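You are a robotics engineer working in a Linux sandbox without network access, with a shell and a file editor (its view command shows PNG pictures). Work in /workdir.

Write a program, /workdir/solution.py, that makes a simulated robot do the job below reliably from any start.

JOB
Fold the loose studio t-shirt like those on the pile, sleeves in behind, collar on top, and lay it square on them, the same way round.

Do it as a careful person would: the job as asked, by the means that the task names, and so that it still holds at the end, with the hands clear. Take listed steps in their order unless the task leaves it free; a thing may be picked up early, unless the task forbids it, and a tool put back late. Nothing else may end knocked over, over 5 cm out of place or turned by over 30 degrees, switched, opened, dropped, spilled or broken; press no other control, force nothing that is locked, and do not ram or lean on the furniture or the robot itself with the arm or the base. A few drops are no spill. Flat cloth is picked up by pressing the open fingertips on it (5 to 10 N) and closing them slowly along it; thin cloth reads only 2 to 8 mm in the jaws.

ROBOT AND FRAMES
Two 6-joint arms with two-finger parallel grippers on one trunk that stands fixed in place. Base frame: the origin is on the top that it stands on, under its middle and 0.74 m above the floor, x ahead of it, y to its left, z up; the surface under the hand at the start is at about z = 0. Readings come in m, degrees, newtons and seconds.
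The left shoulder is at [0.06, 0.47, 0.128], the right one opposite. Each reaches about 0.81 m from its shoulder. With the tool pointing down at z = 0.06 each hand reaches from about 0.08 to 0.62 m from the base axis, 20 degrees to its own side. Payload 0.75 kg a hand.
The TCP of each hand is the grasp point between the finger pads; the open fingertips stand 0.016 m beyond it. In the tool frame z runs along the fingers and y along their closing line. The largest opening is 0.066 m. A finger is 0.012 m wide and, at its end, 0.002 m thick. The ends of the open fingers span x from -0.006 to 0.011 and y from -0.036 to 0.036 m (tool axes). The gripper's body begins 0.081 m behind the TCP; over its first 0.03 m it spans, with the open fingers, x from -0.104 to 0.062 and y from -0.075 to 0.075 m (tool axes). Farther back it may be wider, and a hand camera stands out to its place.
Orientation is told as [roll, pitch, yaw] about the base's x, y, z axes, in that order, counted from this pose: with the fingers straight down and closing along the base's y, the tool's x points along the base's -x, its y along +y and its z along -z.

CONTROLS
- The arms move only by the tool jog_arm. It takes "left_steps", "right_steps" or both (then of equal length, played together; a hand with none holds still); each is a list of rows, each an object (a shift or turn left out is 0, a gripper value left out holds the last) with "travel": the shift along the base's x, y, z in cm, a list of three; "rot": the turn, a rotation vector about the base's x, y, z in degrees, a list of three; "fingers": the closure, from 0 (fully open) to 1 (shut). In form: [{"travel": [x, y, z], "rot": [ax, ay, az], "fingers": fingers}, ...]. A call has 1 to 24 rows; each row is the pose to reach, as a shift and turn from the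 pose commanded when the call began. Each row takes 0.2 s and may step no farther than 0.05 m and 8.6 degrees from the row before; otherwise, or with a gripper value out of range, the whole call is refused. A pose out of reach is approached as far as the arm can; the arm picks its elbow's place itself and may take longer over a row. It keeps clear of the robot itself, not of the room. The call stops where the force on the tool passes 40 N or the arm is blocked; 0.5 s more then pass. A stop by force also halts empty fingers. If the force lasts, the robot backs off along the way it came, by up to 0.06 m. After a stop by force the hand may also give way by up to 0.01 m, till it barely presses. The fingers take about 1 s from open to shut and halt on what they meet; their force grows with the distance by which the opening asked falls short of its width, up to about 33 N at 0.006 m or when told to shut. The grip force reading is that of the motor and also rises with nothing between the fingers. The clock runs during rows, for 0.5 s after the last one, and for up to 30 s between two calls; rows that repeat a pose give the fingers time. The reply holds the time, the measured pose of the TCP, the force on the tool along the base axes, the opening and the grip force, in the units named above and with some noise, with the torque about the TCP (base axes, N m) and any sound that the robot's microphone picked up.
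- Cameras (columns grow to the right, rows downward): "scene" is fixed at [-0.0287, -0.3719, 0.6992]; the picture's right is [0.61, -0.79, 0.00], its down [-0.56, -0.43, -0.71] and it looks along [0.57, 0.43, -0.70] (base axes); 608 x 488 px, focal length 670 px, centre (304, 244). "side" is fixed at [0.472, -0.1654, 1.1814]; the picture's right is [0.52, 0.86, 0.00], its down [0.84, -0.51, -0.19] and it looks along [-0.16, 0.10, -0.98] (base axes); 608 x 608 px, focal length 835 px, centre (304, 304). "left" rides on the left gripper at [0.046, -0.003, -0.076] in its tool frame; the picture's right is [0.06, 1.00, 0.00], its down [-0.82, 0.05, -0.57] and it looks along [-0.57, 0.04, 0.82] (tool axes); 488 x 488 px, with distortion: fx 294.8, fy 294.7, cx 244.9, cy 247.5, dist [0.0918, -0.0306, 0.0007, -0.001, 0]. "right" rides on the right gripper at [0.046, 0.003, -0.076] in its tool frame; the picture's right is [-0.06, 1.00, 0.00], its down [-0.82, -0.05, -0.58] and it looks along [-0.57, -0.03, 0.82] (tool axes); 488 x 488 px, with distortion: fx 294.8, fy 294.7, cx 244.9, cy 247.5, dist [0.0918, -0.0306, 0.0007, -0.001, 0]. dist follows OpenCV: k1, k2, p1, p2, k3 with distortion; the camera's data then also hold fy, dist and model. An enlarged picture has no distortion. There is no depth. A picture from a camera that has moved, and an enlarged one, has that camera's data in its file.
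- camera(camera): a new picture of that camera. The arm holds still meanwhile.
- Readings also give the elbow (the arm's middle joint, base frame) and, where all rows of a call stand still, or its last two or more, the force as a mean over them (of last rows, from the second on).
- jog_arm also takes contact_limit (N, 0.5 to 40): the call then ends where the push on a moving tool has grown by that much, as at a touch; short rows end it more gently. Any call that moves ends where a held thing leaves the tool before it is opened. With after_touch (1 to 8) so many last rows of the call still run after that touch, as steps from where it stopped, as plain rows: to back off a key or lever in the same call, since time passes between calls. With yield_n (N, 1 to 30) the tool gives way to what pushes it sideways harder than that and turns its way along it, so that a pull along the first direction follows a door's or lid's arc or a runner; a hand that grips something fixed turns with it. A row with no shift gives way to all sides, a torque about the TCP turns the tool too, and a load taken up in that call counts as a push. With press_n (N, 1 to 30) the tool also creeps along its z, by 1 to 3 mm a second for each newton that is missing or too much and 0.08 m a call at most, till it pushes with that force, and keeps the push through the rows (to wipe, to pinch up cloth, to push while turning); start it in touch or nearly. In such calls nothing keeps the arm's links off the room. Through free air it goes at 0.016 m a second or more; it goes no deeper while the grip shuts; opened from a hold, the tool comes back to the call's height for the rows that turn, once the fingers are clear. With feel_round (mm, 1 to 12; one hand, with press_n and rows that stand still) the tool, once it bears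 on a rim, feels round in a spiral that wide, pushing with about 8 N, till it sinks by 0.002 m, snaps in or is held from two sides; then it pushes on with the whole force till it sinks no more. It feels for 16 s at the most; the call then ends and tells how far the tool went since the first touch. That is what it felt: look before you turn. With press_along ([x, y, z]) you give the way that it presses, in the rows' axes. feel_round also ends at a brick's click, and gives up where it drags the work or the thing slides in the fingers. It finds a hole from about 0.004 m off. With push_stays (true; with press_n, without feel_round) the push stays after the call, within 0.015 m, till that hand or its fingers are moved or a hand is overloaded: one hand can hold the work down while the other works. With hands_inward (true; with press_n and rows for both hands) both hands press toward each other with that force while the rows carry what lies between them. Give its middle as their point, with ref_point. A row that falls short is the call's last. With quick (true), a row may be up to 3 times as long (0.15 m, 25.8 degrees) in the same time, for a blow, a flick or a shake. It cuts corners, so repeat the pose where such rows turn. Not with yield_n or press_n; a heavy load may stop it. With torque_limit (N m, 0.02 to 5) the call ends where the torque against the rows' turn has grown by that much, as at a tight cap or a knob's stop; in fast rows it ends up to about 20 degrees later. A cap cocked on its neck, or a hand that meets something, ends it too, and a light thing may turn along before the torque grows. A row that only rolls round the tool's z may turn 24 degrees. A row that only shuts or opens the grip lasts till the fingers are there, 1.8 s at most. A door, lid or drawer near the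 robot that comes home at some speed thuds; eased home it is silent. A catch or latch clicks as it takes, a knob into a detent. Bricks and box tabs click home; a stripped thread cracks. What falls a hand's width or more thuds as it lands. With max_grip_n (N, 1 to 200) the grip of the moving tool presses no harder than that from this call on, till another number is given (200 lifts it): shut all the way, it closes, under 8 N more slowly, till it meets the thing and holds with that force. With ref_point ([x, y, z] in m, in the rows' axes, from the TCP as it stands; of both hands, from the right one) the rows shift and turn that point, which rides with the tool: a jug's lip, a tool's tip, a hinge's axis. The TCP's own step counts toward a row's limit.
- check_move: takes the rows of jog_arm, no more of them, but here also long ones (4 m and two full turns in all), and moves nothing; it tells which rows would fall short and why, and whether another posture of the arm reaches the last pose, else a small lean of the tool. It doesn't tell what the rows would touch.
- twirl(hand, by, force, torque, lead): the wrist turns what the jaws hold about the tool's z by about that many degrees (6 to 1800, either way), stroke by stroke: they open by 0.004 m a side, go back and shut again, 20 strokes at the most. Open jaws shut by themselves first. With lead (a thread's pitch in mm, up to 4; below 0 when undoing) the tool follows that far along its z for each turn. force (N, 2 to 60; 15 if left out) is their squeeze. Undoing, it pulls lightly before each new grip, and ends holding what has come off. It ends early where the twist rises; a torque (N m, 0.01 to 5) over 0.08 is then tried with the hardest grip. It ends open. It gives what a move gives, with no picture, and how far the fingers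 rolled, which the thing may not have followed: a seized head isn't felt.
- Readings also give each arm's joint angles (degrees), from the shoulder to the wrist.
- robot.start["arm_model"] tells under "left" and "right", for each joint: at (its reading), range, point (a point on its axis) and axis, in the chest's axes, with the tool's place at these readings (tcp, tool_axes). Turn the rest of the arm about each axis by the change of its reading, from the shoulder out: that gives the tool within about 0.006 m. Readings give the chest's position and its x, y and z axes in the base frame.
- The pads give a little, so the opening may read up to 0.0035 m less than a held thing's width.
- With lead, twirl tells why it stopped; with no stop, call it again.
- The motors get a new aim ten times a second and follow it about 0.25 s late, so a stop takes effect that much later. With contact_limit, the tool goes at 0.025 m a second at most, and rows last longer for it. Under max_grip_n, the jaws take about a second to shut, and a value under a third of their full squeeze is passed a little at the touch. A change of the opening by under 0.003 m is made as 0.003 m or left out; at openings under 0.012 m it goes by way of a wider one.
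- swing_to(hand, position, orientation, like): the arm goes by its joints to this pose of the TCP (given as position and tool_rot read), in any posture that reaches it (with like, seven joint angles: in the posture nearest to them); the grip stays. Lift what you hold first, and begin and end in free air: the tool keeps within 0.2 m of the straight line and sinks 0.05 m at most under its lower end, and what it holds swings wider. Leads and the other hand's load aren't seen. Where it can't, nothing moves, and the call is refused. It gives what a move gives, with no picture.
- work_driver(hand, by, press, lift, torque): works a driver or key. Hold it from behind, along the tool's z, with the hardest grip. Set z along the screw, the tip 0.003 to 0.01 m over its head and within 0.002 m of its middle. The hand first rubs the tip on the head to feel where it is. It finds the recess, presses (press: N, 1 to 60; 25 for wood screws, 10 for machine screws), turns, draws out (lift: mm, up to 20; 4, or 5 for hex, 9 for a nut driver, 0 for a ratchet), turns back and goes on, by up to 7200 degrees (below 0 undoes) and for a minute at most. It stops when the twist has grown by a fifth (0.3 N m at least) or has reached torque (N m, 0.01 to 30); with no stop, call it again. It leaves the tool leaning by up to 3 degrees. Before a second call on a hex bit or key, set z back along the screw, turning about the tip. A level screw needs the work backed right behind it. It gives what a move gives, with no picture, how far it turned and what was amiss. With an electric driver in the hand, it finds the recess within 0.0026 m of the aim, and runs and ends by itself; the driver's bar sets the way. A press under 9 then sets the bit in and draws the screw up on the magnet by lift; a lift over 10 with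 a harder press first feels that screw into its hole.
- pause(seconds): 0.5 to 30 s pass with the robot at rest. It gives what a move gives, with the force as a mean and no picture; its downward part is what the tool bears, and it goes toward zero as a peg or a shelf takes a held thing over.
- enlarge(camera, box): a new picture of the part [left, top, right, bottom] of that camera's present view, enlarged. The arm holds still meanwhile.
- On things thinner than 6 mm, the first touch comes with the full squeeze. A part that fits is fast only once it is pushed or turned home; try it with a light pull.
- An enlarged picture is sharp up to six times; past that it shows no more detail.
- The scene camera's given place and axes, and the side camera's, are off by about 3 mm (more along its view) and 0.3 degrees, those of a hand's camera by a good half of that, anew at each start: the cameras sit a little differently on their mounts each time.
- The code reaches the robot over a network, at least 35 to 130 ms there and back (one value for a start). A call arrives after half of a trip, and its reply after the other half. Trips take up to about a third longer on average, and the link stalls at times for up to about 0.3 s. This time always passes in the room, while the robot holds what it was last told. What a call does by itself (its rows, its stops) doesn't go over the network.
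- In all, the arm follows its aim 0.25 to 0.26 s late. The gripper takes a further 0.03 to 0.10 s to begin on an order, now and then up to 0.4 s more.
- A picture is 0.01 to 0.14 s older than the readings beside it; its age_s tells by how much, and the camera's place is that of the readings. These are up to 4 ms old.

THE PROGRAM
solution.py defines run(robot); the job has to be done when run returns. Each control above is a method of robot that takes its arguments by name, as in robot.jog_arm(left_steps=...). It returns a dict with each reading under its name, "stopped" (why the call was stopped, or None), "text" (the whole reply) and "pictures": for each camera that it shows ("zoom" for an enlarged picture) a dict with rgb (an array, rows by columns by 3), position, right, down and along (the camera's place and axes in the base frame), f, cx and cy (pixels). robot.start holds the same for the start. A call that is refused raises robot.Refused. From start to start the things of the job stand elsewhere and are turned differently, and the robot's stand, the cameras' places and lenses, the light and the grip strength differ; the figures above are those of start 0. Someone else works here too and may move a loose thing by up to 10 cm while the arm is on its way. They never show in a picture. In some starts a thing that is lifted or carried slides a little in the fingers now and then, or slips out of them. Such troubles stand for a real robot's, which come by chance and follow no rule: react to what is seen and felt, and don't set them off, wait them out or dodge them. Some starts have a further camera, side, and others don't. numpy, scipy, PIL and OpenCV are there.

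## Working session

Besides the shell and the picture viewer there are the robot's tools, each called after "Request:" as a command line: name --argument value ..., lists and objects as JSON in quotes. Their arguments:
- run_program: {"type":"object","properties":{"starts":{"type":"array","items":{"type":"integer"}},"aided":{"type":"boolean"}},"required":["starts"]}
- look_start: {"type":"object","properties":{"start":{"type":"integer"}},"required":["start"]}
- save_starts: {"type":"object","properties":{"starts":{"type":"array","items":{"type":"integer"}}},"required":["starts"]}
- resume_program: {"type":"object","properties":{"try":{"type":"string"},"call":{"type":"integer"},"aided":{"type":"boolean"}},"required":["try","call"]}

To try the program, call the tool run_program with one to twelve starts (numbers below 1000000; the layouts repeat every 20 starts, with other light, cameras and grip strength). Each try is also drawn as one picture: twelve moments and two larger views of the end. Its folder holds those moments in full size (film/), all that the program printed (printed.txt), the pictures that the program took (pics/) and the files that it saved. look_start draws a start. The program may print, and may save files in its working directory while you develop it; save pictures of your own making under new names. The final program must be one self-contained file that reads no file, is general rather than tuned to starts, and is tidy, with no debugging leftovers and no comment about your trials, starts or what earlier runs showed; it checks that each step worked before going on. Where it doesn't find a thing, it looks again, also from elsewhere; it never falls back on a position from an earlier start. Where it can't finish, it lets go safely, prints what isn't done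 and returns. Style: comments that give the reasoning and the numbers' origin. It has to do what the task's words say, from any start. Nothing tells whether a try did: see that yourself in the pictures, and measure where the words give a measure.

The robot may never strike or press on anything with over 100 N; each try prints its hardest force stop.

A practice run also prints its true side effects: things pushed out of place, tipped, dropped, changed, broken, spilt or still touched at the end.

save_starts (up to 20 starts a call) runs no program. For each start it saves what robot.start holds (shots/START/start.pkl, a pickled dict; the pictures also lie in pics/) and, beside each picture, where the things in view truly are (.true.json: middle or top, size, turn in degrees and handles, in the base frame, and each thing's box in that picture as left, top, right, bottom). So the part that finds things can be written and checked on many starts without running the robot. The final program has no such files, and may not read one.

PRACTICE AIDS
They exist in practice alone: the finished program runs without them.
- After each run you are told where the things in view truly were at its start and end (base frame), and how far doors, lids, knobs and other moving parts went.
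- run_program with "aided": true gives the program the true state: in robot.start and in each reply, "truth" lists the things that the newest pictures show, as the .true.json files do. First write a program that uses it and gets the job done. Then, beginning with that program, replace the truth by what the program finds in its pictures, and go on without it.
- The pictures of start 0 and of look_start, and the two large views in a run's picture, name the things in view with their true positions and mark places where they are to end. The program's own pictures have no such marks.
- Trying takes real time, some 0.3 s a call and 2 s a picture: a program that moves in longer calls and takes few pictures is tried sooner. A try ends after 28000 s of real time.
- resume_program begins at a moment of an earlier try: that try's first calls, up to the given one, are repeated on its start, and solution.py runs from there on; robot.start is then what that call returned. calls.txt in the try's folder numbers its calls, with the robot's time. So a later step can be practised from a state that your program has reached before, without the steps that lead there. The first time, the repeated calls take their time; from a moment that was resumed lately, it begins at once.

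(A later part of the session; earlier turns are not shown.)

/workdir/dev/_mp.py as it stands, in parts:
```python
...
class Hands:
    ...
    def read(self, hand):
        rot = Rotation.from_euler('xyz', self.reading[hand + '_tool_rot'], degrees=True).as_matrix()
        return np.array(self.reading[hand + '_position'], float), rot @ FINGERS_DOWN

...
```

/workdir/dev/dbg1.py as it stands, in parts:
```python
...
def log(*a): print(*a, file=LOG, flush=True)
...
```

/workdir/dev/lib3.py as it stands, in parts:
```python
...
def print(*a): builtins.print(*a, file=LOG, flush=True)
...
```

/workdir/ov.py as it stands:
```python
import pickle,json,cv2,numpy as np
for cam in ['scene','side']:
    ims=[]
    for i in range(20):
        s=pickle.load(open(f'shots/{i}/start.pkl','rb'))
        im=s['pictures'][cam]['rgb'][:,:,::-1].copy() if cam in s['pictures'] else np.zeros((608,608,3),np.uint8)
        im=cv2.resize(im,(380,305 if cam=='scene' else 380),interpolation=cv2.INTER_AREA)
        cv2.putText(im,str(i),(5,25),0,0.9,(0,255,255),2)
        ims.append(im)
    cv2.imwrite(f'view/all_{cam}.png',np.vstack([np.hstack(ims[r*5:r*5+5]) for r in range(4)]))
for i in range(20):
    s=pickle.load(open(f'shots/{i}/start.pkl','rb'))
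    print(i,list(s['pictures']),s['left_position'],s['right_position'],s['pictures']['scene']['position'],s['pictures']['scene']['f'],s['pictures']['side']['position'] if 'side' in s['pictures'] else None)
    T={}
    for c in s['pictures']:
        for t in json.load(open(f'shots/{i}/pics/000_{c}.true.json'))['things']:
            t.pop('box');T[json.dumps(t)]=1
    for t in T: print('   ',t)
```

Request:
run_program --starts '[6000,6002,6007,6010,6013,6015,6100,6102,6107,6110,6113,6115]' --aided true

```text
start 6000: the program ran to its end; ended at 153 s after 102 calls; force stops 0; side effects: none; picture: runs/067_start6000/film.png
truly, at the start (base frame, m): blue studio t-shirt middle [0.431, -0.164, 0.002], its own corners (two of the hem, then the upper outer ends) [[0.192, -0.079, 0.002], [0.279, -0.367, 0.002], [0.595, -0.355, 0.003], [0.462, 0.086, 0.003]], the middle of its top edge [0.604, -0.112, 0.002], 100% lying open; folded blue t-shirt middle [0.231, 0.238, 0.03], turned -111.0 degrees; folded blue t-shirt middle [0.231, 0.229, 0.01], turned -114.0 degrees
truly, at the end (base frame, m): blue studio t-shirt middle [0.227, 0.24, 0.055], its own corners (two of the hem, then the upper outer ends) [[0.329, 0.22, 0.064], [0.307, 0.143, 0.048], [0.249, 0.293, 0.042], [0.229, 0.198, 0.053]], the middle of its top edge [0.312, 0.212, 0.058], 25% lying open; folded blue t-shirt middle [0.231, 0.238, 0.03], turned -111.0 degrees; folded blue t-shirt middle [0.231, 0.229, 0.01], turned -114.0 degrees
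pinch 0.0029 0.0032
pinch 0.0043 0.0038
S 383 141
pinch 0.0072 0.0064
P 192 148
NOTE 127.0 stopped in row 8 (left hand): the held thing left the tool; the commanded pose i []
pinch 0.0119
seen [-84 105  86 -87]
seen [-84 106  81 -86]

start 6002: the program ran to its end; ended at 129 s after 81 calls; force stops 0; side effects: none; picture: runs/067_start6002/film.png
truly, at the start (base frame, m): blue studio t-shirt middle [0.302, -0.11, 0.002], its own corners (two of the hem, then the upper outer ends) [[0.106, 0.053, 0.002], [0.088, -0.248, 0.002], [0.388, -0.346, 0.003], [0.417, 0.113, 0.003]], the middle of its top edge [0.482, -0.121, 0.002], 100% lying open; folded blue t-shirt middle [0.308, 0.332, 0.03], turned -111.0 degrees; folded blue t-shirt middle [0.307, 0.323, 0.01], turned -113.0 degrees
truly, at the end (base frame, m): blue studio t-shirt middle [0.297, 0.326, 0.054], its own corners (two of the hem, then the upper outer ends) [[0.398, 0.284, 0.063], [0.374, 0.249, 0.059], [0.327, 0.38, 0.057], [0.302, 0.279, 0.068]], the middle of its top edge [0.38, 0.301, 0.068], 27% lying open; folded blue t-shirt middle [0.308, 0.332, 0.03], turned -111.0 degrees; folded blue t-shirt middle [0.307, 0.323, 0.01], turned -113.0 degrees
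pinch 0.0048 0.0037
S 383 150
pinch 0.0084 0.0075
P 189 156
pinch 0.0084
seen [ -93  107   83 -109]
seen [ -93  108   74 -107]

start 6007: the program ran to its end; ended at 151 s after 102 calls; force stops 0; side effects: none; picture: runs/067_start6007/film.png
truly, at the start (base frame, m): blue studio t-shirt middle [0.412, -0.194, 0.002], its own corners (two of the hem, then the upper outer ends) [[0.19, -0.07, 0.002], [0.227, -0.369, 0.002], [0.54, -0.41, 0.003], [0.483, 0.046, 0.003]], the middle of its top edge [0.591, -0.172, 0.002], 100% lying open; folded blue t-shirt middle [0.419, 0.239, 0.03], turned -92.0 degrees; folded blue t-shirt middle [0.425, 0.232, 0.01], turned -95.0 degrees
truly, at the end (base frame, m): blue studio t-shirt middle [0.407, 0.236, 0.052], its own corners (two of the hem, then the upper outer ends) [[0.503, 0.263, 0.042], [0.51, 0.179, 0.05], [0.421, 0.302, 0.05], [0.423, 0.185, 0.054]], the middle of its top edge [0.49, 0.248, 0.065], 27% lying open; folded blue t-shirt middle [0.419, 0.239, 0.03], turned -92.0 degrees; folded blue t-shirt middle [0.425, 0.232, 0.01], turned -95.0 degrees
pinch 0.002 0.0061
pinch 0.0041 0.0034
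S 389 145
pinch 0.0071 0.0078
P 195 161
pinch 0.0082
seen [-94  90  82 -92]
seen [-96  89  83 -92]

start 6010: the program ran to its end; ended at 152 s after 102 calls; force stops 0; side effects: none; picture: runs/067_start6010/film.png
truly, at the start (base frame, m): blue studio t-shirt middle [0.42, -0.146, 0.002], its own corners (two of the hem, then the upper outer ends) [[0.193, -0.032, 0.002], [0.242, -0.328, 0.002], [0.557, -0.357, 0.003], [0.481, 0.097, 0.003]], the middle of its top edge [0.597, -0.116, 0.002], 100% lying open; folded blue t-shirt middle [0.24, 0.257, 0.03], turned -55.0 degrees; folded blue t-shirt middle [0.247, 0.251, 0.01], turned -58.0 degrees; measuring jug middle [0.588, -0.77, 0.243], turned -90.0 degrees
truly, at the end (base frame, m): blue studio t-shirt middle [0.231, 0.252, 0.052], its own corners (two of the hem, then the upper outer ends) [[0.303, 0.34, 0.049], [0.336, 0.29, 0.05], [0.197, 0.307, 0.051], [0.282, 0.223, 0.067]], the middle of its top edge [0.297, 0.312, 0.047], 27% lying open; folded blue t-shirt middle [0.24, 0.257, 0.03], turned -55.0 degrees; folded blue t-shirt middle [0.247, 0.251, 0.01], turned -58.0 degrees
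pinch 0.0028 0.0038
pinch 0.0038 0.0038
S 385 145
pinch 0.0088 0.0077
P 187 153
pinch 0.0091
seen [-96  87  81 -83]
seen [-96  88  83 -82]

start 6013: the program ran to its end; ended at 155 s after 102 calls; force stops 0; side effects: none; picture: runs/067_start6013/film.png
truly, at the start (base frame, m): blue studio t-shirt middle [0.398, -0.153, 0.002], its own corners (two of the hem, then the upper outer ends) [[0.187, -0.01, 0.002], [0.199, -0.311, 0.002], [0.507, -0.379, 0.003], [0.49, 0.081, 0.003]], the middle of its top edge [0.578, -0.146, 0.002], 100% lying open; folded blue t-shirt middle [0.223, 0.242, 0.03], turned -113.0 degrees; folded blue t-shirt middle [0.222, 0.233, 0.01], turned -116.0 degrees
truly, at the end (base frame, m): blue studio t-shirt middle [0.212, 0.246, 0.052], its own corners (two of the hem, then the upper outer ends) [[0.32, 0.217, 0.056], [0.29, 0.154, 0.053], [0.249, 0.308, 0.049], [0.213, 0.19, 0.055]], the middle of its top edge [0.292, 0.214, 0.053], 29% lying open; folded blue t-shirt middle [0.223, 0.242, 0.03], turned -113.0 degrees; folded blue t-shirt middle [0.222, 0.233, 0.01], turned -116.0 degrees
pinch 0.0029 0.0044
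pinch 0.004 0.0036
S 387 147
pinch 0.008 0.0067
P 189 159
pinch 0.0084
seen [ -93   95   86 -109]
seen [ -93   96   83 -108]

start 6015: the program ran to its end; ended at 118 s after 81 calls; force stops 0; side effects: none; picture: runs/067_start6015/film.png
truly, at the start (base frame, m): blue studio t-shirt middle [0.349, -0.095, 0.002], its own corners (two of the hem, then the upper outer ends) [[0.143, 0.054, 0.002], [0.145, -0.247, 0.002], [0.452, -0.324, 0.003], [0.448, 0.136, 0.003]], the middle of its top edge [0.529, -0.093, 0.002], 100% lying open; folded blue t-shirt middle [0.355, 0.353, 0.03], turned -117.0 degrees; folded blue t-shirt middle [0.352, 0.344, 0.01], turned -119.0 degrees
truly, at the end (base frame, m): blue studio t-shirt middle [0.348, 0.358, 0.052], its own corners (two of the hem, then the upper outer ends) [[0.455, 0.327, 0.058], [0.428, 0.263, 0.05], [0.37, 0.418, 0.051], [0.352, 0.307, 0.057]], the middle of its top edge [0.426, 0.332, 0.065], 29% lying open; folded blue t-shirt middle [0.355, 0.353, 0.03], turned -117.0 degrees; folded blue t-shirt middle [0.352, 0.344, 0.01], turned -119.0 degrees
pinch 0.0037 0.0046
S 386 151
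pinch 0.0078 0.0076
P 194 166
pinch 0.0108
seen [ -94  102   88 -105]
seen [ -94  101   85 -106]

start 6100: the program ran to its end; ended at 147 s after 102 calls; force stops 0; side effects: none; picture: runs/067_start6100/film.png
truly, at the start (base frame, m): blue studio t-shirt middle [0.431, -0.164, 0.002], its own corners (two of the hem, then the upper outer ends) [[0.192, -0.079, 0.002], [0.279, -0.367, 0.002], [0.595, -0.355, 0.003], [0.462, 0.086, 0.003]], the middle of its top edge [0.604, -0.112, 0.002], 100% lying open; folded blue t-shirt middle [0.231, 0.238, 0.03], turned -111.0 degrees; folded blue t-shirt middle [0.231, 0.229, 0.01], turned -114.0 degrees
truly, at the end (base frame, m): blue studio t-shirt middle [0.217, 0.241, 0.055], its own corners (two of the hem, then the upper outer ends) [[0.318, 0.228, 0.045], [0.3, 0.165, 0.05], [0.26, 0.3, 0.056], [0.212, 0.184, 0.054]], the middle of its top edge [0.291, 0.193, 0.051], 24% lying open; folded blue t-shirt middle [0.231, 0.238, 0.03], turned -111.0 degrees; folded blue t-shirt middle [0.231, 0.229, 0.01], turned -114.0 degrees
pinch 0.0025 0.0083
pinch 0.0032 0.003
S 386 146
pinch 0.009 0.008
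P 181 159
pinch 0.0095
seen [-90  98  91 -85]
seen [-90  91  85 -85]

start 6102: the program ran to its end; ended at 127 s after 81 calls; force stops 0; side effects: none; picture: runs/067_start6102/film.png
truly, at the start (base frame, m): blue studio t-shirt middle [0.302, -0.11, 0.002], its own corners (two of the hem, then the upper outer ends) [[0.106, 0.053, 0.002], [0.088, -0.248, 0.002], [0.388, -0.346, 0.003], [0.417, 0.113, 0.003]], the middle of its top edge [0.482, -0.121, 0.002], 100% lying open; folded blue t-shirt middle [0.308, 0.332, 0.03], turned -111.0 degrees; folded blue t-shirt middle [0.307, 0.323, 0.01], turned -113.0 degrees
truly, at the end (base frame, m): blue studio t-shirt middle [0.296, 0.332, 0.054], its own corners (two of the hem, then the upper outer ends) [[0.39, 0.307, 0.044], [0.371, 0.257, 0.055], [0.326, 0.375, 0.062], [0.301, 0.273, 0.065]], the middle of its top edge [0.381, 0.295, 0.057], 25% lying open; folded blue t-shirt middle [0.308, 0.332, 0.03], turned -111.0 degrees; folded blue t-shirt middle [0.307, 0.323, 0.01], turned -113.0 degrees; measuring jug middle [0.488, -0.72, 0.243], turned -90.0 degrees
pinch 0.004 0.0042
S 382 150
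pinch 0.0078 0.007
P 179 158
pinch 0.0101
seen [-91  92  83 -97]
seen [-91  92  76 -97]

start 6107: the program ran to its end; ended at 146 s after 102 calls; force stops 0; side effects: none; picture: runs/067_start6107/film.png
truly, at the start (base frame, m): blue studio t-shirt middle [0.412, -0.194, 0.002], its own corners (two of the hem, then the upper outer ends) [[0.19, -0.07, 0.002], [0.227, -0.369, 0.002], [0.54, -0.41, 0.003], [0.483, 0.046, 0.003]], the middle of its top edge [0.591, -0.172, 0.002], 100% lying open; folded blue t-shirt middle [0.419, 0.239, 0.03], turned -92.0 degrees; folded blue t-shirt middle [0.425, 0.232, 0.01], turned -95.0 degrees
truly, at the end (base frame, m): blue studio t-shirt middle [0.411, 0.237, 0.054], its own corners (two of the hem, then the upper outer ends) [[0.519, 0.274, 0.046], [0.501, 0.18, 0.046], [0.428, 0.303, 0.054], [0.427, 0.183, 0.059]], the middle of its top edge [0.506, 0.244, 0.049], 24% lying open; folded blue t-shirt middle [0.419, 0.239, 0.03], turned -92.0 degrees; folded blue t-shirt middle [0.425, 0.232, 0.01], turned -95.0 degrees
pinch 0.002 0.0068
pinch 0.0037 0.0041
S 388 145
pinch 0.0082 0.0085
P 177 153
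pinch 0.0105
seen [-95  94  87 -93]
seen [-95  93  83 -95]

start 6110: the program ran to its end; ended at 151 s after 102 calls; force stops 0; side effects: none; picture: runs/067_start6110/film.png
truly, at the start (base frame, m): blue studio t-shirt middle [0.42, -0.146, 0.002], its own corners (two of the hem, then the upper outer ends) [[0.193, -0.032, 0.002], [0.242, -0.328, 0.002], [0.557, -0.357, 0.003], [0.481, 0.097, 0.003]], the middle of its top edge [0.597, -0.116, 0.002], 100% lying open; folded blue t-shirt middle [0.24, 0.257, 0.03], turned -55.0 degrees; folded blue t-shirt middle [0.247, 0.251, 0.01], turned -58.0 degrees
truly, at the end (base frame, m): blue studio t-shirt middle [0.228, 0.252, 0.052], its own corners (two of the hem, then the upper outer ends) [[0.297, 0.345, 0.053], [0.341, 0.272, 0.049], [0.206, 0.306, 0.059], [0.277, 0.21, 0.055]], the middle of its top edge [0.296, 0.311, 0.049], 26% lying open; folded blue t-shirt middle [0.24, 0.257, 0.03], turned -55.0 degrees; folded blue t-shirt middle [0.247, 0.251, 0.01], turned -58.0 degrees
pinch 0.003 0.0065
pinch 0.004 0.0045
S 389 148
pinch 0.0075 0.0077
P 188 158
pinch 0.0092
seen [-95  88  84 -80]
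seen [-96  86  84 -80]

start 6113: the program ran to its end; ended at 155 s after 102 calls; force stops 0; side effects: none; picture: runs/067_start6113/film.png
truly, at the start (base frame, m): blue studio t-shirt middle [0.398, -0.153, 0.002], its own corners (two of the hem, then the upper outer ends) [[0.187, -0.01, 0.002], [0.199, -0.311, 0.002], [0.507, -0.379, 0.003], [0.49, 0.081, 0.003]], the middle of its top edge [0.578, -0.146, 0.002], 100% lying open; folded blue t-shirt middle [0.223, 0.242, 0.03], turned -113.0 degrees; folded blue t-shirt middle [0.222, 0.233, 0.01], turned -116.0 degrees
truly, at the end (base frame, m): blue studio t-shirt middle [0.211, 0.247, 0.054], its own corners (two of the hem, then the upper outer ends) [[0.317, 0.251, 0.042], [0.289, 0.174, 0.049], [0.245, 0.311, 0.049], [0.221, 0.205, 0.059]], the middle of its top edge [0.3, 0.216, 0.057], 26% lying open; folded blue t-shirt middle [0.223, 0.242, 0.03], turned -113.0 degrees; folded blue t-shirt middle [0.222, 0.233, 0.01], turned -116.0 degrees
pinch 0.0026 0.0056
pinch 0.0043 0.004
S 383 147
pinch 0.0079 0.0076
P 170 168
pinch 0.0086
seen [-91  89  83 -98]
seen [-91  88  77 -97]

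start 6115: the program ran to its end; ended at 120 s after 81 calls; force stops 0; side effects: none; picture: runs/067_start6115/film.png
truly, at the start (base frame, m): blue studio t-shirt middle [0.349, -0.095, 0.002], its own corners (two of the hem, then the upper outer ends) [[0.143, 0.054, 0.002], [0.145, -0.247, 0.002], [0.452, -0.324, 0.003], [0.448, 0.136, 0.003]], the middle of its top edge [0.529, -0.093, 0.002], 100% lying open; folded blue t-shirt middle [0.355, 0.353, 0.03], turned -117.0 degrees; folded blue t-shirt middle [0.352, 0.344, 0.01], turned -119.0 degrees
truly, at the end (base frame, m): blue studio t-shirt middle [0.349, 0.352, 0.053], its own corners (two of the hem, then the upper outer ends) [[0.467, 0.368, 0.045], [0.413, 0.253, 0.049], [0.386, 0.385, 0.062], [0.346, 0.294, 0.063]], the middle of its top edge [0.432, 0.316, 0.046], 27% lying open; folded blue t-shirt middle [0.355, 0.353, 0.03], turned -117.0 degrees; folded blue t-shirt middle [0.352, 0.344, 0.01], turned -119.0 degrees
pinch 0.0044 0.0039
S 383 155
pinch 0.0068 0.006
P 179 173
pinch 0.0114
seen [ -96   98   82 -106]
seen [ -97   93   81 -106]
```

```bash
cd /workdir/dev; python3 cf.py 067; OMP_NUM_THREADS=1 python3 rr.py 67 67 2>&1 | cut -c1-200; cat seq.py; cat ov.py | head -60
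```

```text
067  6000     0     0    15    32    25    -1    86   -36     5     1    82   -40    86    81    78   -47     0   148
067  6002     0   -12     0     8    26     9    64   -55     3    -2    59   -60    91    73    58   -60    -1   156
067  6007     0     0     0    28    27     4    72   -52    11    -1    59   -65    77    75    52   -68    13   161
067  6010     0     0     5    32    29    -0    71   -56     1    -2    68   -59    92    73    73   -59    -4   153
067  6013     0     0     0    28    32    10    75   -55     3    -2    69   -61    84    73    71   -55    -2   159
067  6015     0    -4     0    24    39     3    68   -59    -0    -2    64   -62    94    76    60   -59     6   166
067  6100     0     0    25    32    27     0    81   -52    -1    -0    82   -51    90    72    88   -48   -17   159
067  6102     0   -12     0     8    29    10    64   -53     5    -2    56   -61    87    74    55   -58    -2   158
067  6107     0     0     0    24    22     3    76   -52    11     0    65   -63    80    81    65   -64     2   153
067  6110     0     0    10    32    36    -0    65   -61     5    -2    57   -69    83    80    59   -68     1   158
067  6113     0     0     0    28    38    13    82   -37     7    -2    73   -46    85    76    72   -43     0   168
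067  6115     0    -4     0    24    49    -0    61   -57     1    -2    57   -61    91    78    40   -67     4   173
    st  slL leanL slR leanR | hemL hemR cuffR cuffL neck  h | cR-n cL-n xR xL | P: cR-n cL-n neck W
     6058     0    -3     5    25    32     4    72   -52     4    -1    66   -58    87    76    64   -58     0   159
     50.3   0.0   4.4   7.8   8.2   7.3   4.7   7.7   7.5   3.8   0.9   8.8   8.0   4.9   3.1  12.4   8.1   6.7   6.7
67 6000 P 192 148 0.0119 top R,L 0 0 | R,L 78 -47 hem -11 15 -19 -45 neck 0 top 40 0
67 6002 P 189 156 0.0084 top R,L 0 0 | R,L 58 -60 hem -20 -4 -8 -22 neck -1 top 40 0
67 6007 P 195 161 0.0082 top R,L 0 0 | R,L 52 -68 hem -33 46 -26 -32 neck 13 top 40 0
67 6010 P 187 153 0.0091 top R,L 0 0 | R,L 73 -59 hem -21 22 -17 -25 neck -4 top 39 0
67 6013 P 189 159 0.0084 top R,L 0 0 | R,L 71 -55 hem -17 18 -22 -28 neck -2 top 39 0
67 6015 P 194 166 0.0108 top R,L 0 0 | R,L 60 -59 hem -28 22 -27 -38 neck 6 top 35 0
67 6100 P 181 159 0.0095 top R,L 0 0 | R,L 88 -48 hem -11 30 -16 -36 neck -17 top 48 1
67 6102 P 179 158 0.0101 top R,L 0 0 | R,L 55 -58 hem -16 23 14 -1 neck -2 top 42 1
67 6107 P 177 153 0.0105 top R,L 0 0 | R,L 65 -64 hem -16 41 6 -52 neck 2 top 48 1
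67 6110 P 188 158 0.0092 top R,L 0 0 | R,L 59 -68 hem -20 43 -15 -41 neck 1 top 43 1
67 6113 P 170 168 0.0086 top R,L 0 0 | R,L 72 -43 hem -9 85 4 -41 neck 0 top 56 1
67 6115 P 179 173 0.0114 top R,L 0 0 | R,L 40 -67 hem -11 67 -10 -59 neck 4 top 45 1
# seq.py RUN starts: strip, packet and the looks at the stack, cropped
import sys
from common import *
rows=[]
for s in sys.argv[2].split(','):
    d=f'/workdir/runs/{sys.argv[1]}_start{s}'; fs=sorted(glob.glob(d+'/pics/*.png'),key=lambda f:int(os.path.basename(f).split('_')[0]))
    k=max(i for i,f in enumerate(fs) if 'scene' in f); L=[f for f in fs[k:] if 'left' in f]; R=[f for f in fs if 'right' in f][-2:]
    row=[]
    for f in R+L[:1]+L[-1:]:
        im=cv2.imread(f); b=(im[...,0].astype(int)-im[...,2]>30); n,l,st,c=cv2.connectedComponentsWithStats(b.astype(np.uint8))
        k=1+np.argmin([np.linalg.norm(c[i]-[244,230])-min(st[i,4],8000)*0.02 for i in range(1,n)]); x,y=c[k]
        w=300 if f==R[0] else 240
        im=cv2.resize(cv2.getRectSubPix(im,(w,w),(float(x),float(y))),(400,400),interpolation=cv2.INTER_CUBIC)[::-1,::-1]
        im=np.clip(im*(225/np.percentile(im,90)),0,255).astype(np.uint8).copy(); cv2.putText(im,s+' '+os.path.basename(f),(4,16),0,0.5,(0,0,255),1); row.append(im)
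    rows.append(np.hstack(row))
cv2.imwrite('/workdir/view/m.png',np.vstack(rows))
# ov.py RUN starts half spec... ; spec = cam:k:(x,y,z|P|R) using the run's calibrated camera
import sys, os, importlib.util
from common import *
spec=importlib.util.spec_from_file_location('sol','/workdir/dev/_mp.py'); 
open('/workdir/dev/_mp.py','w').write(open('/workdir/dev/m2.py').read()+open('/workdir/dev/p2.py').read())
S=importlib.util.module_from_spec(spec); spec.loader.exec_module(S)
class Run:
    def __init__(s,pre,st):
        s.dir=f'/workdir/runs/{pre}_start{st}'; s.D=pickle.load(open(s.dir+'/dump.pkl','rb'))
        fs=[f for f in sorted(glob.glob(s.dir+'/pics/*.png')) if not os.path.basename(f).startswith('000')]
        for d,f in zip(s.D,fs): d['file']=f; assert d['camera'] in f
        class R: start=load(int(st)%20)[0]
        s.hands=S.Hands(R); s.eyes=S.Eyes(R,s.hands)
    def pick(s,cam,k):
        if k[0].isalpha():
            tag=k.rstrip('-0123456789'); k=k[len(tag):] or '0'
            return [d for d in s.D if d['camera']==cam and d.get('tag')==tag][int(k)]
        return [d for d in s.D if d['camera']==cam][int(k)]
    def view(s,d):
        p=loadpic(d['file']); s.eyes.error=dict(d['error']); return S.View(d['camera'],p,d['angles'])
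    def pic(s,d):
        p=loadpic(d['file']); v=S.View.__new__(S.View); v.camera=d['camera']; v.angles=d['angles']; v.place=p['position']; v.axes=np.array([p[k] for k in ('right','down','along')]).T
        pl,fr=s.eyes.stand(v,d['error'][d['camera']]); p.update(position=pl,right=fr[:,0],down=fr[:,1],along=fr[:,2]); return p
    def truth(s,d):
        sh=pl=None
        for e in s.D:
            for t in e['truth'] or []:
                if 'own_corners' in t: sh=t
                elif t.get('size',[0])[0]==0.18 and t['centre'][2]>0.02: pl=t
            if e is d: break
        return sh,pl
if __name__=='__main__':
  pre=sys.argv[1]; starts=sys.argv[2].split(','); half=float(sys.argv[3]); per=int(os.environ.get('PER',6)); n=int(os.environ.get('N',300)); blocks=[]
  RS={s:Run(pre,s) for s in starts}
  for b0 in range(0,len(starts),per):
    for sp in sys.argv[4:]:
      cam,k,where=sp.split(':'); row=[]
      for s in starts[b0:b0+per]:
        im=np.zeros((n,n,3),np.uint8)
        try:
            R=RS[s]; d=R.pick(cam,k); p=R.pic(d); yaw=0; sh,pl=R.truth(d)
            if where=='P':
                pl=pl or load(int(s)%20)[2][-1]; c=np.array(pl['centre'][:2]); z=0.055; yaw=(pl['yaw']+180)%180-90
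            elif where!='R': c=np.array([float(x) for x in where.split(',')]); z=c[2]; c=c[:2]
            if where=='R': im=cv2.resize(p['rgb'][:,:,::-1],(n,n),interpolation=cv2.INTER_AREA)
            else:
                t=np.radians(yaw); u=np.array([np.cos(t),np.sin(t)]); v=np.array([-u[1],u[0]])
                im=ortho(p,c,u,v,(-half,half),(-half,half),2*half/n,z)[:n,:n,::-1].copy()
            im=np.clip(im*(215/np.percentile(im,90)),0,255).astype(np.uint8)
            if where!='R':
                px=lambda q:(int(n/2-(np.array(q[:2])-c)@v*n/2/half),int(n/2-(np.array(q[:2])-c)@u*n/2/half))
                if where=='P': cv2.rectangle(im,px(c+0.0995*u+0.09*v),px(c-0.0995*u-0.09*v),(0,200,0),1)
                if sh:
                    for j,q in enumerate(sh['own_corners']): cv2.circle(im,px(q),3,[(0,0,255),(0,0,255),(0,255,255),(0,255,255)][j],1)
            var=open(R.dir+'/printed.txt').readline().strip()
            cv2.putText(im,s+' '+var[:12],(4,16),0,0.5,(0,0,255),1)
        except IndexError: pass
        row.append(im)
      while len(row)<per: row.append(row[0]*0)
      blocks.append(np.hstack(row))
```

```bash
cd /workdir/dev; cp ../view/m.png ../view/m1.png; OMP_NUM_THREADS=1 python3 ov.py 067 6000,6002,6007,6010,6013,6015,6100,6102,6107,6110,6113,6115 0.15 left:-1:P
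```

```text
(no output)
```

View /workdir/view/m1.png

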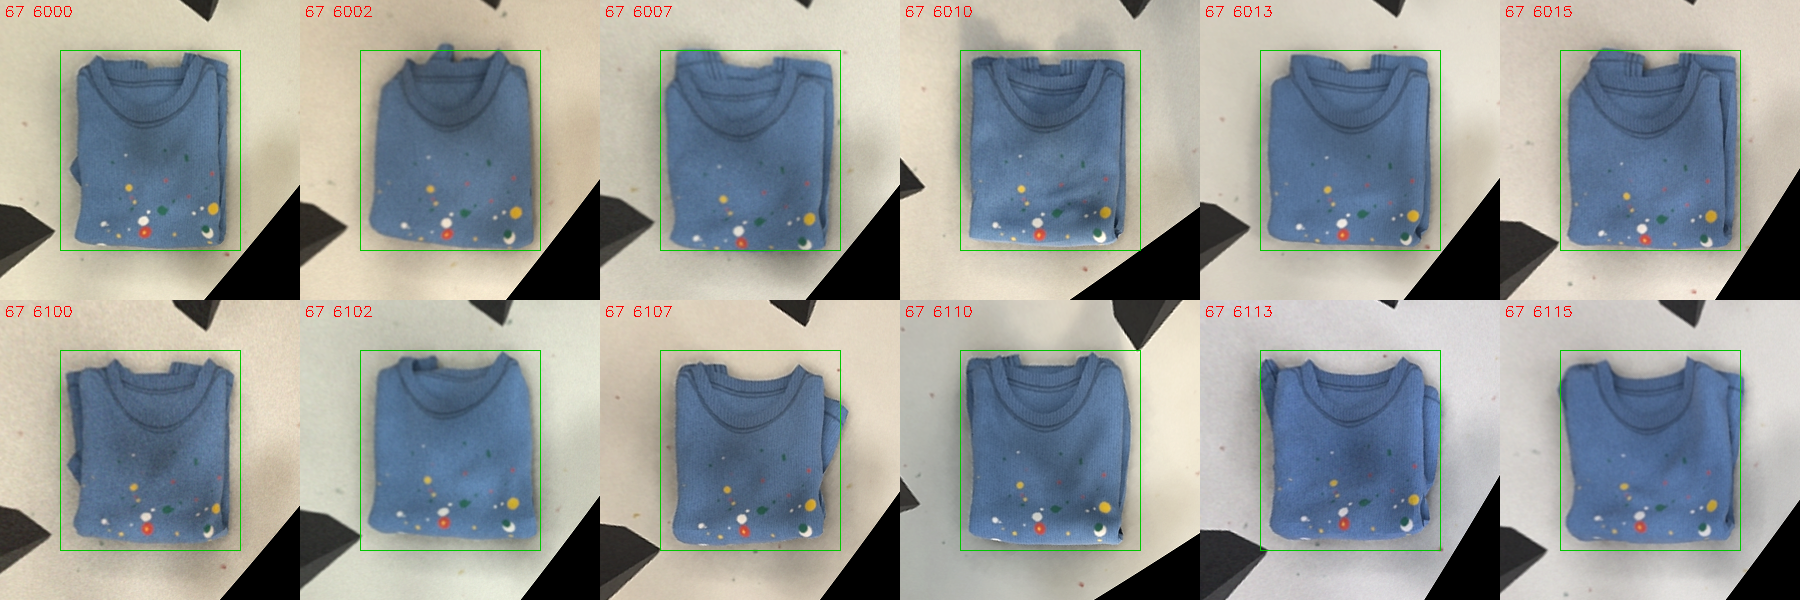

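View /workdir/view/m.png

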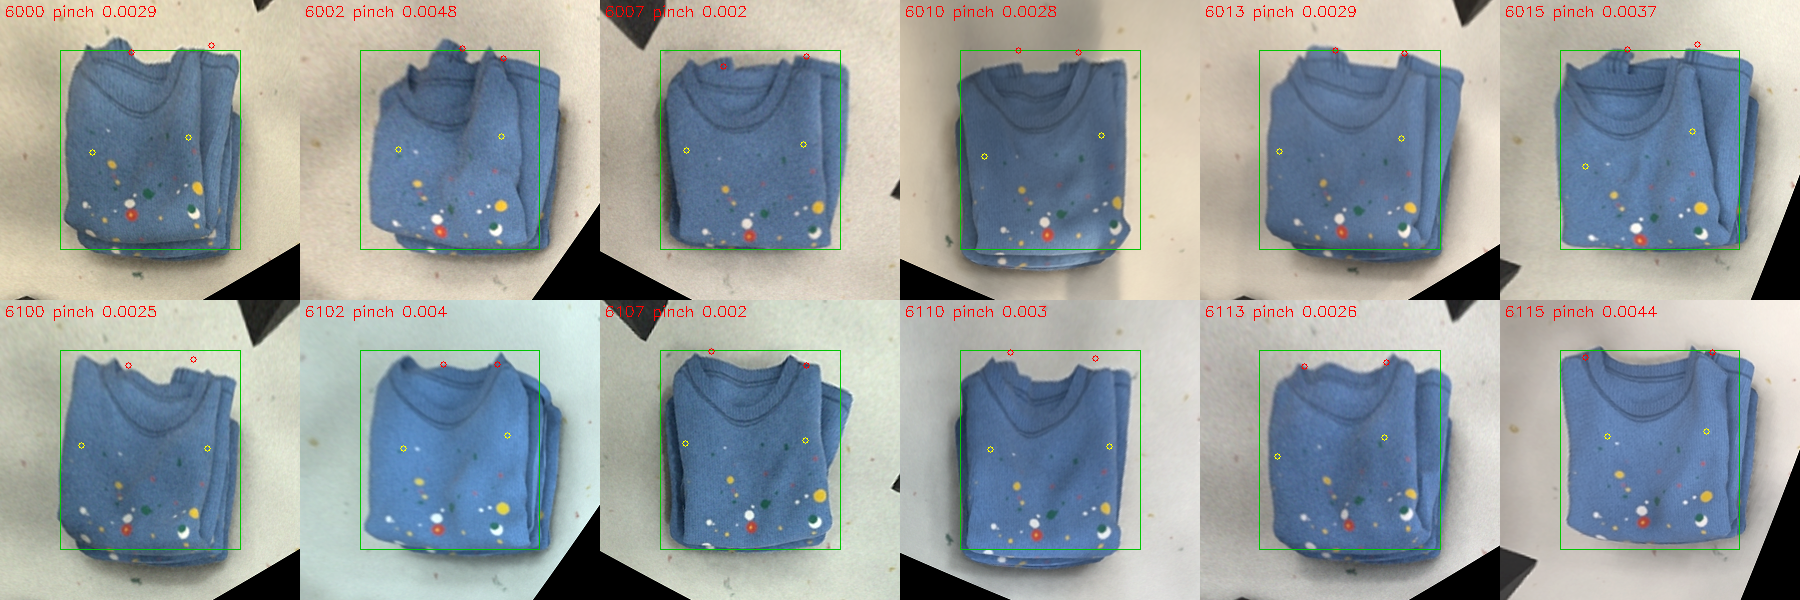

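```bash
cd /workdir/dev; cat tw.py; python3 tw.py 067; python3 tw.py 058 | tail -4; OMP_NUM_THREADS=1 PER=6 python3 ov.py 067 6000,6002,6007,6010,6013,6015 0.22 right:strip:0.335,-0.075,0.006 left:strip:0.335,-0.075,0.006; grep -A7 "^SWING" j1.py j3.py j6.py; grep "^PINS" j1.py j3.py
```

```text
import re,sys,glob,numpy as np
ints=lambda s:np.array(re.findall(r'-?\d+',s),int)
A=[]
for run in sys.argv[1:]:
  for f in sorted(glob.glob(f'/workdir/runs/{run}_start*/log.txt')):
    L=open(f).read().split('\n'); st=int(f.split('start')[1].split('/')[0]); F=[l for l in L if 'in true pile frame' in l]
    if not F: continue
    iP=[i for i,l in enumerate(L) if l.startswith('P ')][0]; P=L[iP+1]; G=lambda l:list(map(float,re.search(r'\((-?\d+) (-?\d+)\) (-?[\d.]+)',l).groups()))
    px,py,ph=G(P); x,y,h=G([l for l in L if l.startswith('pile')][-1])
    def m(l):
        b=ints(l.split('box')[1].split('own')[0]).reshape(4,2); b=b[np.argsort(b[:,0])]; bk=b[:2][np.argsort(-b[:2,1])]; n=ints(l.split('neck')[1])
        return np.degrees(np.arctan2(n[1]-bk[:,1].mean(),n[0]-bk[:,0].mean())), np.degrees(np.arctan2(bk[1,0]-bk[0,0],bk[0,1]-bk[1,1])), n[1], n[0], bk[:,1].mean(), bk[:,0].mean()
    a,b=m(P),m(F[0]); d=np.degrees(np.arctan2(y-py,x-px))-h-90
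    A.append([st%20,h-ph,d,np.hypot(x-px,y-py),b[0],b[0]-a[0],b[1],b[1]-a[1],*b[2:]])
A=np.array(A); print('lay n  turn  dir dist | axis d_axis back d_back necky neckx backy backx')
for k in sorted(set(A[:,0]),key=lambda k:A[A[:,0]==k,1].mean()): m=A[:,0]==k; print('%2d %2d'%(k,m.sum()),*['%6.1f'%a for a in A[m,1:].mean(0)])
for c in (4,5,6,7,8,9,10):
    X=np.c_[A[:,1:3],np.ones(len(A))]; b=np.linalg.lstsq(X,A[:,c],rcond=None)[0]; print(c,b.round(2),'sd %.1f -> %.1f'%(A[:,c].std(),(A[:,c]-X@b).std()))
lay n  turn  dir dist | axis d_axis back d_back necky neckx backy backx
15  2  -24.1   25.8  406.1    2.7   -0.1   -0.2    1.1    6.0   79.0   -1.5  -81.8
 0  2  -23.6   44.0  314.7   -4.4   -3.2   -5.7   -4.6   -9.0   77.5    3.0  -83.2
 2  2  -21.6   27.4  387.8   -1.9   -3.3   -6.2   -3.2   -6.5   80.5   -1.0  -79.0
13  2  -20.1   45.5  319.0   -0.3   -1.1   -4.6   -5.4    3.0   78.5    3.8  -87.2
 7  2   -2.4  -11.3  298.2    2.8   -0.8   -1.7   -2.1    6.5   79.0   -1.2  -83.8
10  2   16.5  -15.2  334.5    3.4    3.7   -0.8    1.6    9.5   76.0    0.0  -87.0
4 [ 0.01 -0.09  2.16] sd 3.7 -> 2.9
5 [0.17 0.02 0.91] sd 3.0 -> 2.1
6 [ 0.05 -0.04 -1.85] sd 3.6 -> 3.2
7 [-0.02 -0.09 -0.68] sd 2.9 -> 2.3
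8 [ 0.14 -0.12  5.73] sd 8.5 -> 6.9
9 [-8.000e-02 -3.000e-02  7.785e+01] sd 5.3 -> 5.3
10 [ 0.11  0.12 -0.34] sd 3.9 -> 3.5
7 [ 0.04  0.09 -4.11] sd 3.1 -> 2.8
8 [0.54 0.15 5.06] sd 8.9 -> 8.0
9 [-0.37 -0.09 87.63] sd 4.8 -> 3.8
10 [-0.16 -0.12  0.53] sd 7.5 -> 7.3
j1.py:SWING = {
j1.py-    'left': [(0.06, 0.297), (-0.034, 0.217), (-0.103, 0.161), (-0.147, 0.125), (-0.115, 0.12),
j1.py-             (-0.069, 0.084), (-0.033, 0.047), (0.006, 0.032), (0.042, 0.026), (0.073, 0.016)],
j1.py-    'right': [(0.06, 0.297), (-0.034, 0.217), (-0.095, 0.168), (-0.132, 0.14), (-0.1, 0.137),
j1.py-              (-0.061, 0.116), (-0.026, 0.098), (0.008, 0.07), (0.038, 0.041), (0.063, 0.016)]}
j1.py-OUTWARD = 4
j1.py-
j1.py-INSET = 0.029      # wide open jaws this far inside an edge have one fingertip just beyond it: they take all layers
--
j3.py:SWING = {
j3.py-    'left': [(0.06, 0.297), (-0.034, 0.217), (-0.103, 0.161), (-0.147, 0.125), (-0.115, 0.12),
j3.py-             (-0.069, 0.084), (-0.033, 0.047), (0.006, 0.032), (0.042, 0.026), (0.073, 0.016)],
j3.py-    'right': [(0.06, 0.297), (-0.034, 0.217), (-0.095, 0.168), (-0.133, 0.139), (-0.102, 0.136),
j3.py-              (-0.063, 0.115), (-0.028, 0.098), (0.006, 0.07), (0.035, 0.041), (0.06, 0.016)]}
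j3.py-OUTWARD = 4
j3.py-
j3.py-INSET = 0.029      # wide open jaws this far inside an edge have one fingertip just beyond it: they take all layers
--
j6.py:SWING = {
j6.py-    'left': [(0.06, 0.297), (-0.034, 0.219), (-0.103, 0.164), (-0.147, 0.128), (-0.115, 0.122),
j6.py-             (-0.069, 0.084), (-0.033, 0.047), (0.006, 0.032), (0.042, 0.026), (0.073, 0.016)],
j6.py-    'right': [(0.06, 0.297), (-0.034, 0.218), (-0.096, 0.169), (-0.135, 0.139), (-0.104, 0.135),
j6.py-              (-0.065, 0.114), (-0.03, 0.097), (0.003, 0.069), (0.032, 0.04), (0.057, 0.016)]}
j6.py-OUTWARD = 4
j6.py-
j6.py-INSET = 0.029      # wide open jaws this far inside an edge have one fingertip just beyond it: they take all layers
j1.py:PINS = {'left': (-0.1835, 0.075), 'right': (0.1585, 0.068)}
j3.py:PINS = {'left': (-0.1835, 0.075), 'right': (0.1585, 0.069)}
```

View /workdir/view/m.png

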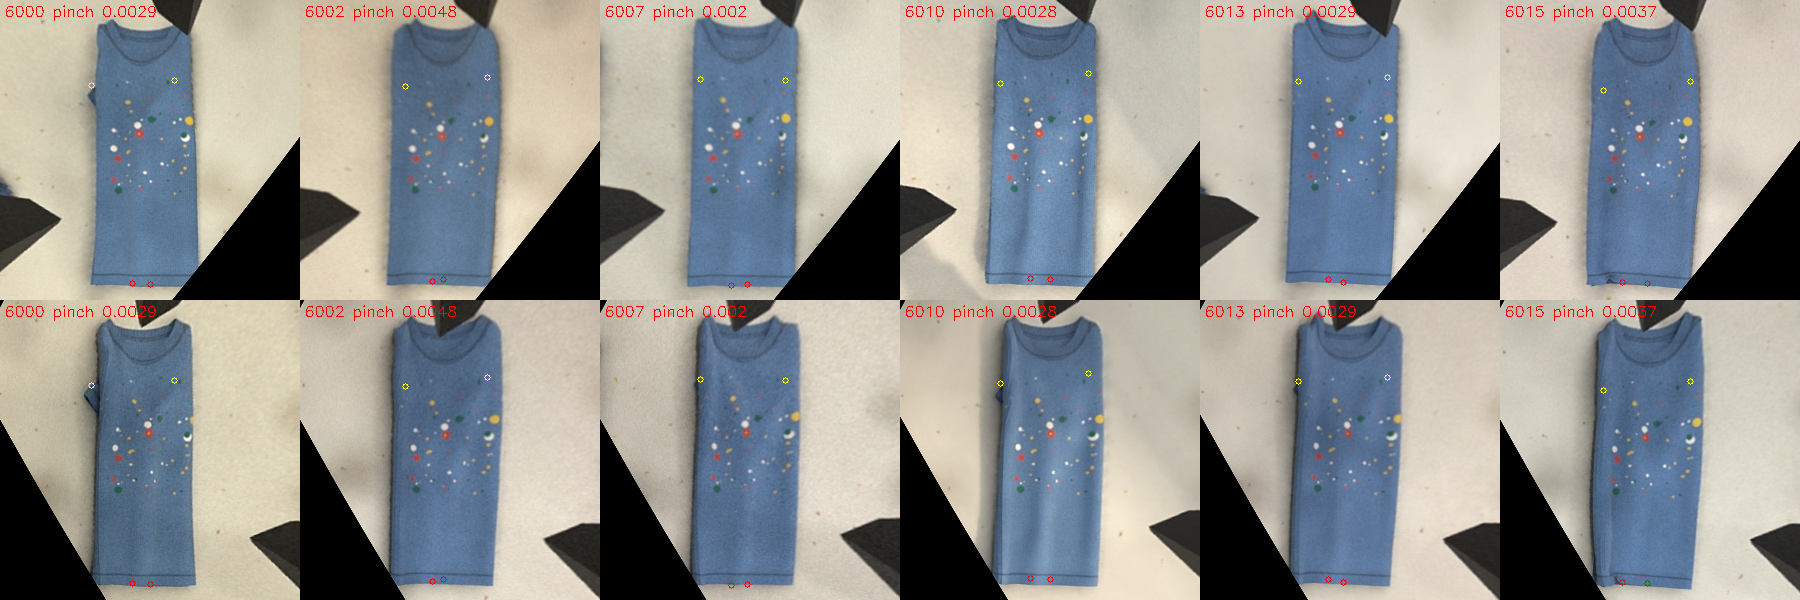

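```bash
cd /workdir/dev; cat > sh2.py <<'E'
# sh2.py RUNS: neck and hem corners (across) in strip, packet and on the pile; hem minus neck along
import re,sys,glob,numpy as np
ints=lambda s:np.array(re.findall(r'-?\d+',s),int)
A=[]
for run in sys.argv[1:]:
  for f in sorted(glob.glob(f'/workdir/runs/{run}_start*/log.txt')):
    L=open(f).read().split('\n'); st=int(f.split('start')[1].split('/')[0]); F=[l for l in L if 'in true pile frame' in l]
    try: iP=[i for i,l in enumerate(L) if l.startswith('P ')][0]; iS=[i for i,l in enumerate(L) if l.startswith('S ')][-1]
    except IndexError: continue
    m=lambda l:ints(l.split('own')[1]).reshape(5,2); s,p=m(L[iS+1]),m(L[iP+1]); e=m(F[-1]) if F else p*0
    seen=ints([l for l in L if l.startswith('seen')][-1]) if F else np.zeros(4)
    r=[st,ints(L[iS])[1],s[0,1]-s[4,1],s[1,1]-s[4,1],s[2,1]-s[4,1],s[3,1]-s[4,1],*ints(L[iP]),p[0,1]-p[4,1],p[1,1]-p[4,1],p[2,1]-p[4,1],p[3,1]-p[4,1],p[:2,0].mean()-p[4,0],e[0,1]-e[4,1],e[1,1]-e[4,1],e[2,1]-e[4,1],e[3,1]-e[4,1],e[:2,0].mean()-e[4,0],*e[4],*seen]
    A.append(r); print(run,*['%4.0f'%a for a in r])
print('      st |S W  hL   hR   cR   cL |P  L    W   hL   hR   cR   cL  h-n |E hL   hR   cR   cL  h-n neck x y | back front left right'); A=np.array(A); print('   ',*['%4.0f'%a for a in A.mean(0)]); print('   ',*['%4.0f'%a for a in A.std(0)])
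E
python3 sh2.py 067; python3 sh2.py 058 057 | tail -28; ls ../runs/067_start6013/film; cat ../runs/067_start6013/calls.txt | sed -n 60,100p | tr '\n' ';'
```

```text
067 6000  141   24   -2   82  -40  192  148   15  -45   78  -47   15   13  -66   53  -43   16   85    5  -84  106   81  -86
067 6002  150   13   -4   59  -60  189  156   -3  -21   58  -60   14  -10  -51   55  -49   18   78   -3  -93  108   74 -107
067 6007  145    8  -15   59  -65  195  161   33  -45   52  -68   30   16  -68   52  -65   17   71   11  -96   89   83  -92
067 6010  145   18  -11   68  -59  187  153   26  -21   73  -59   19   20  -40   54  -64   20   78   12  -96   88   83  -82
067 6013  147   15   -7   69  -61  189  159   20  -26   71  -55   20   14  -56   70  -53   24   74    1  -93   96   83 -108
067 6015  151   25  -11   64  -62  194  166   16  -44   60  -59   28    8  -61   51  -56   30   73   14  -94  101   85 -106
067 6100  146   26   -1   82  -51  181  159   47  -19   88  -48   14   43  -22   89  -36   16   72  -21  -90   91   85  -85
067 6102  150   10   -9   56  -61  179  158   25    1   55  -58    1   14  -39   55  -50    5   81   -8  -91   92   76  -97
067 6107  145   11   -8   65  -63  177  153   39  -54   65  -64    5   30  -64   56  -64    4   87    8  -95   93   83  -95
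067 6110  148   19  -17   57  -69  188  158   42  -42   59  -68   18   27  -58   48  -72   17   77   12  -96   86   84  -80
067 6113  147   18   -7   73  -46  170  168   85  -41   72  -43    2   39  -43   66  -41    4   81    6  -91   88   77  -97
067 6115  155   33  -16   57  -61  179  173   63  -63   40  -67   10   62  -65   41  -59   10   85    2  -97   93   81 -106
      st |S W  hL   hR   cR   cL |P  L    W   hL   hR   cR   cL  h-n |E hL   hR   cR   cL  h-n neck x y | back front left right
    6058  148   18   -9   66  -58  185  159   34  -35   64  -58   15   23  -53   58  -54   15   78    3  -93   94   81  -95
      50    3    7    5    9    8    7    7   23   17   12    8    9   18   13   12   11    8    5   10    3    7    3   10
058 1700  144   14   -3   73  -50  206  163   53  -21   37  -33  -36   57  -19   39  -32  -34   96   -6  -96  106   92  -87
058 1701  151   27   -9   67  -58  202  165   33  -30   40  -51  -20   34  -29   38  -52  -14   90   16  -92  107   99  -93
058 1702  152   13  -18   55  -63  191  171   47  -29    5  -64  -22   48  -47  -10  -57  -24   87    2  -90   94   79 -102
058 1703  146   13  -15   57  -61  195  178   55  -10   26  -54  -16   57  -15   25  -53  -13   86    3  -95   80   90  -92
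058 1708  151   19  -16   58  -73  190  181   50  -38    5  -53  -10   53  -47    0  -51   -9   90    9  -96   79   95 -101
058 1712  148   12  -18   56  -65  195  163   47  -31   37  -57  -14   45  -45   34  -58  -14   90   -2  -95   89   90  -91
058 1713  150   21   -2   73  -49  197  167   27  -33   36  -50  -28   31  -38   40  -45  -24   89   -3  -90   94   82  -97
058 1715  147   28   -7   75  -62  193  166   39  -18   62  -13  -23   40  -23   59  -12  -18  100   -9  -95  101   88  -92
058 1716  148   16  -13   62  -70  186  164   47  -31   52  -40  -10   40  -46   51  -38  -12   86    4  -86   86   96  -85
058 1717  153   36  -26   58  -58  197  182   45  -77   12  -57  -25   47  -76   14  -57  -22   93   18  -89  103   96  -89
058 1721  148   19   -8   72  -56  191  169   84   -9   62  -14  -29   80  -15   57  -13  -31   94    1  -89   98   99  -94
058 1722  155   19  -13   59  -53  188  179   43  -54    9  -34  -15   42  -62    5  -29  -16   93   -5  -92   90   86 -103
057 1621  150   22  -13   60  -32  199  169   28  -32   30  -38  -29    0    0    0    0    0    0    0    0    0    0    0
      st |S W  hL   hR   cR   cL |P  L    W   hL   hR   cR   cL  h-n |E hL   hR   cR   cL  h-n neck x y | back front left right
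    1704  149   20  -12   63  -58  195  171   46  -32   32  -43  -21   44  -36   27  -38  -18   84    2  -85   87   84  -87
      25    3    7    6    7   10    5    7   14   17   19   15    8   18   20   22   19    9   25    8   25   26   25   26
00_0s.png
01_9s.png
02_26s.png
03_37s.png
04_44s.png
05_62s.png
06_80s.png
07_88s.png
08_111s.png
09_119s.png
10_135s.png
11_155s.png
60 87.7 s camera;61 87.9 s camera;62 88.8 s jog_arm;63 89.9 s jog_arm;64 91.5 s jog_arm;65 96.3 s jog_arm;66 97.1 s jog_arm;67 98.1 s jog_arm;68 101.2 s jog_arm;69 103.9 s jog_arm;70 105.0 s jog_arm;71 106.2 s jog_arm;72 107.2 s jog_arm;73 108.7 s jog_arm;74 110.8 s jog_arm;75 110.9 s camera;76 111.1 s camera;77 111.3 s camera;78 113.2 s jog_arm;79 113.3 s camera;80 116.3 s jog_arm;81 116.5 s camera;82 119.0 s jog_arm;83 120.4 s jog_arm;84 120.5 s camera;85 120.7 s camera;86 121.6 s jog_arm;87 122.5 s jog_arm;88 124.2 s jog_arm;89 128.6 s jog_arm;90 129.5 s jog_arm;91 130.5 s jog_arm;92 133.2 s jog_arm;93 134.6 s jog_arm;94 135.4 s jog_arm;95 136.5 s jog_arm;96 139.4 s jog_arm;97 139.5 s camera;98 142.1 s jog_arm;99 147.6 s jog_arm;100 152.7 s jog_arm;
```

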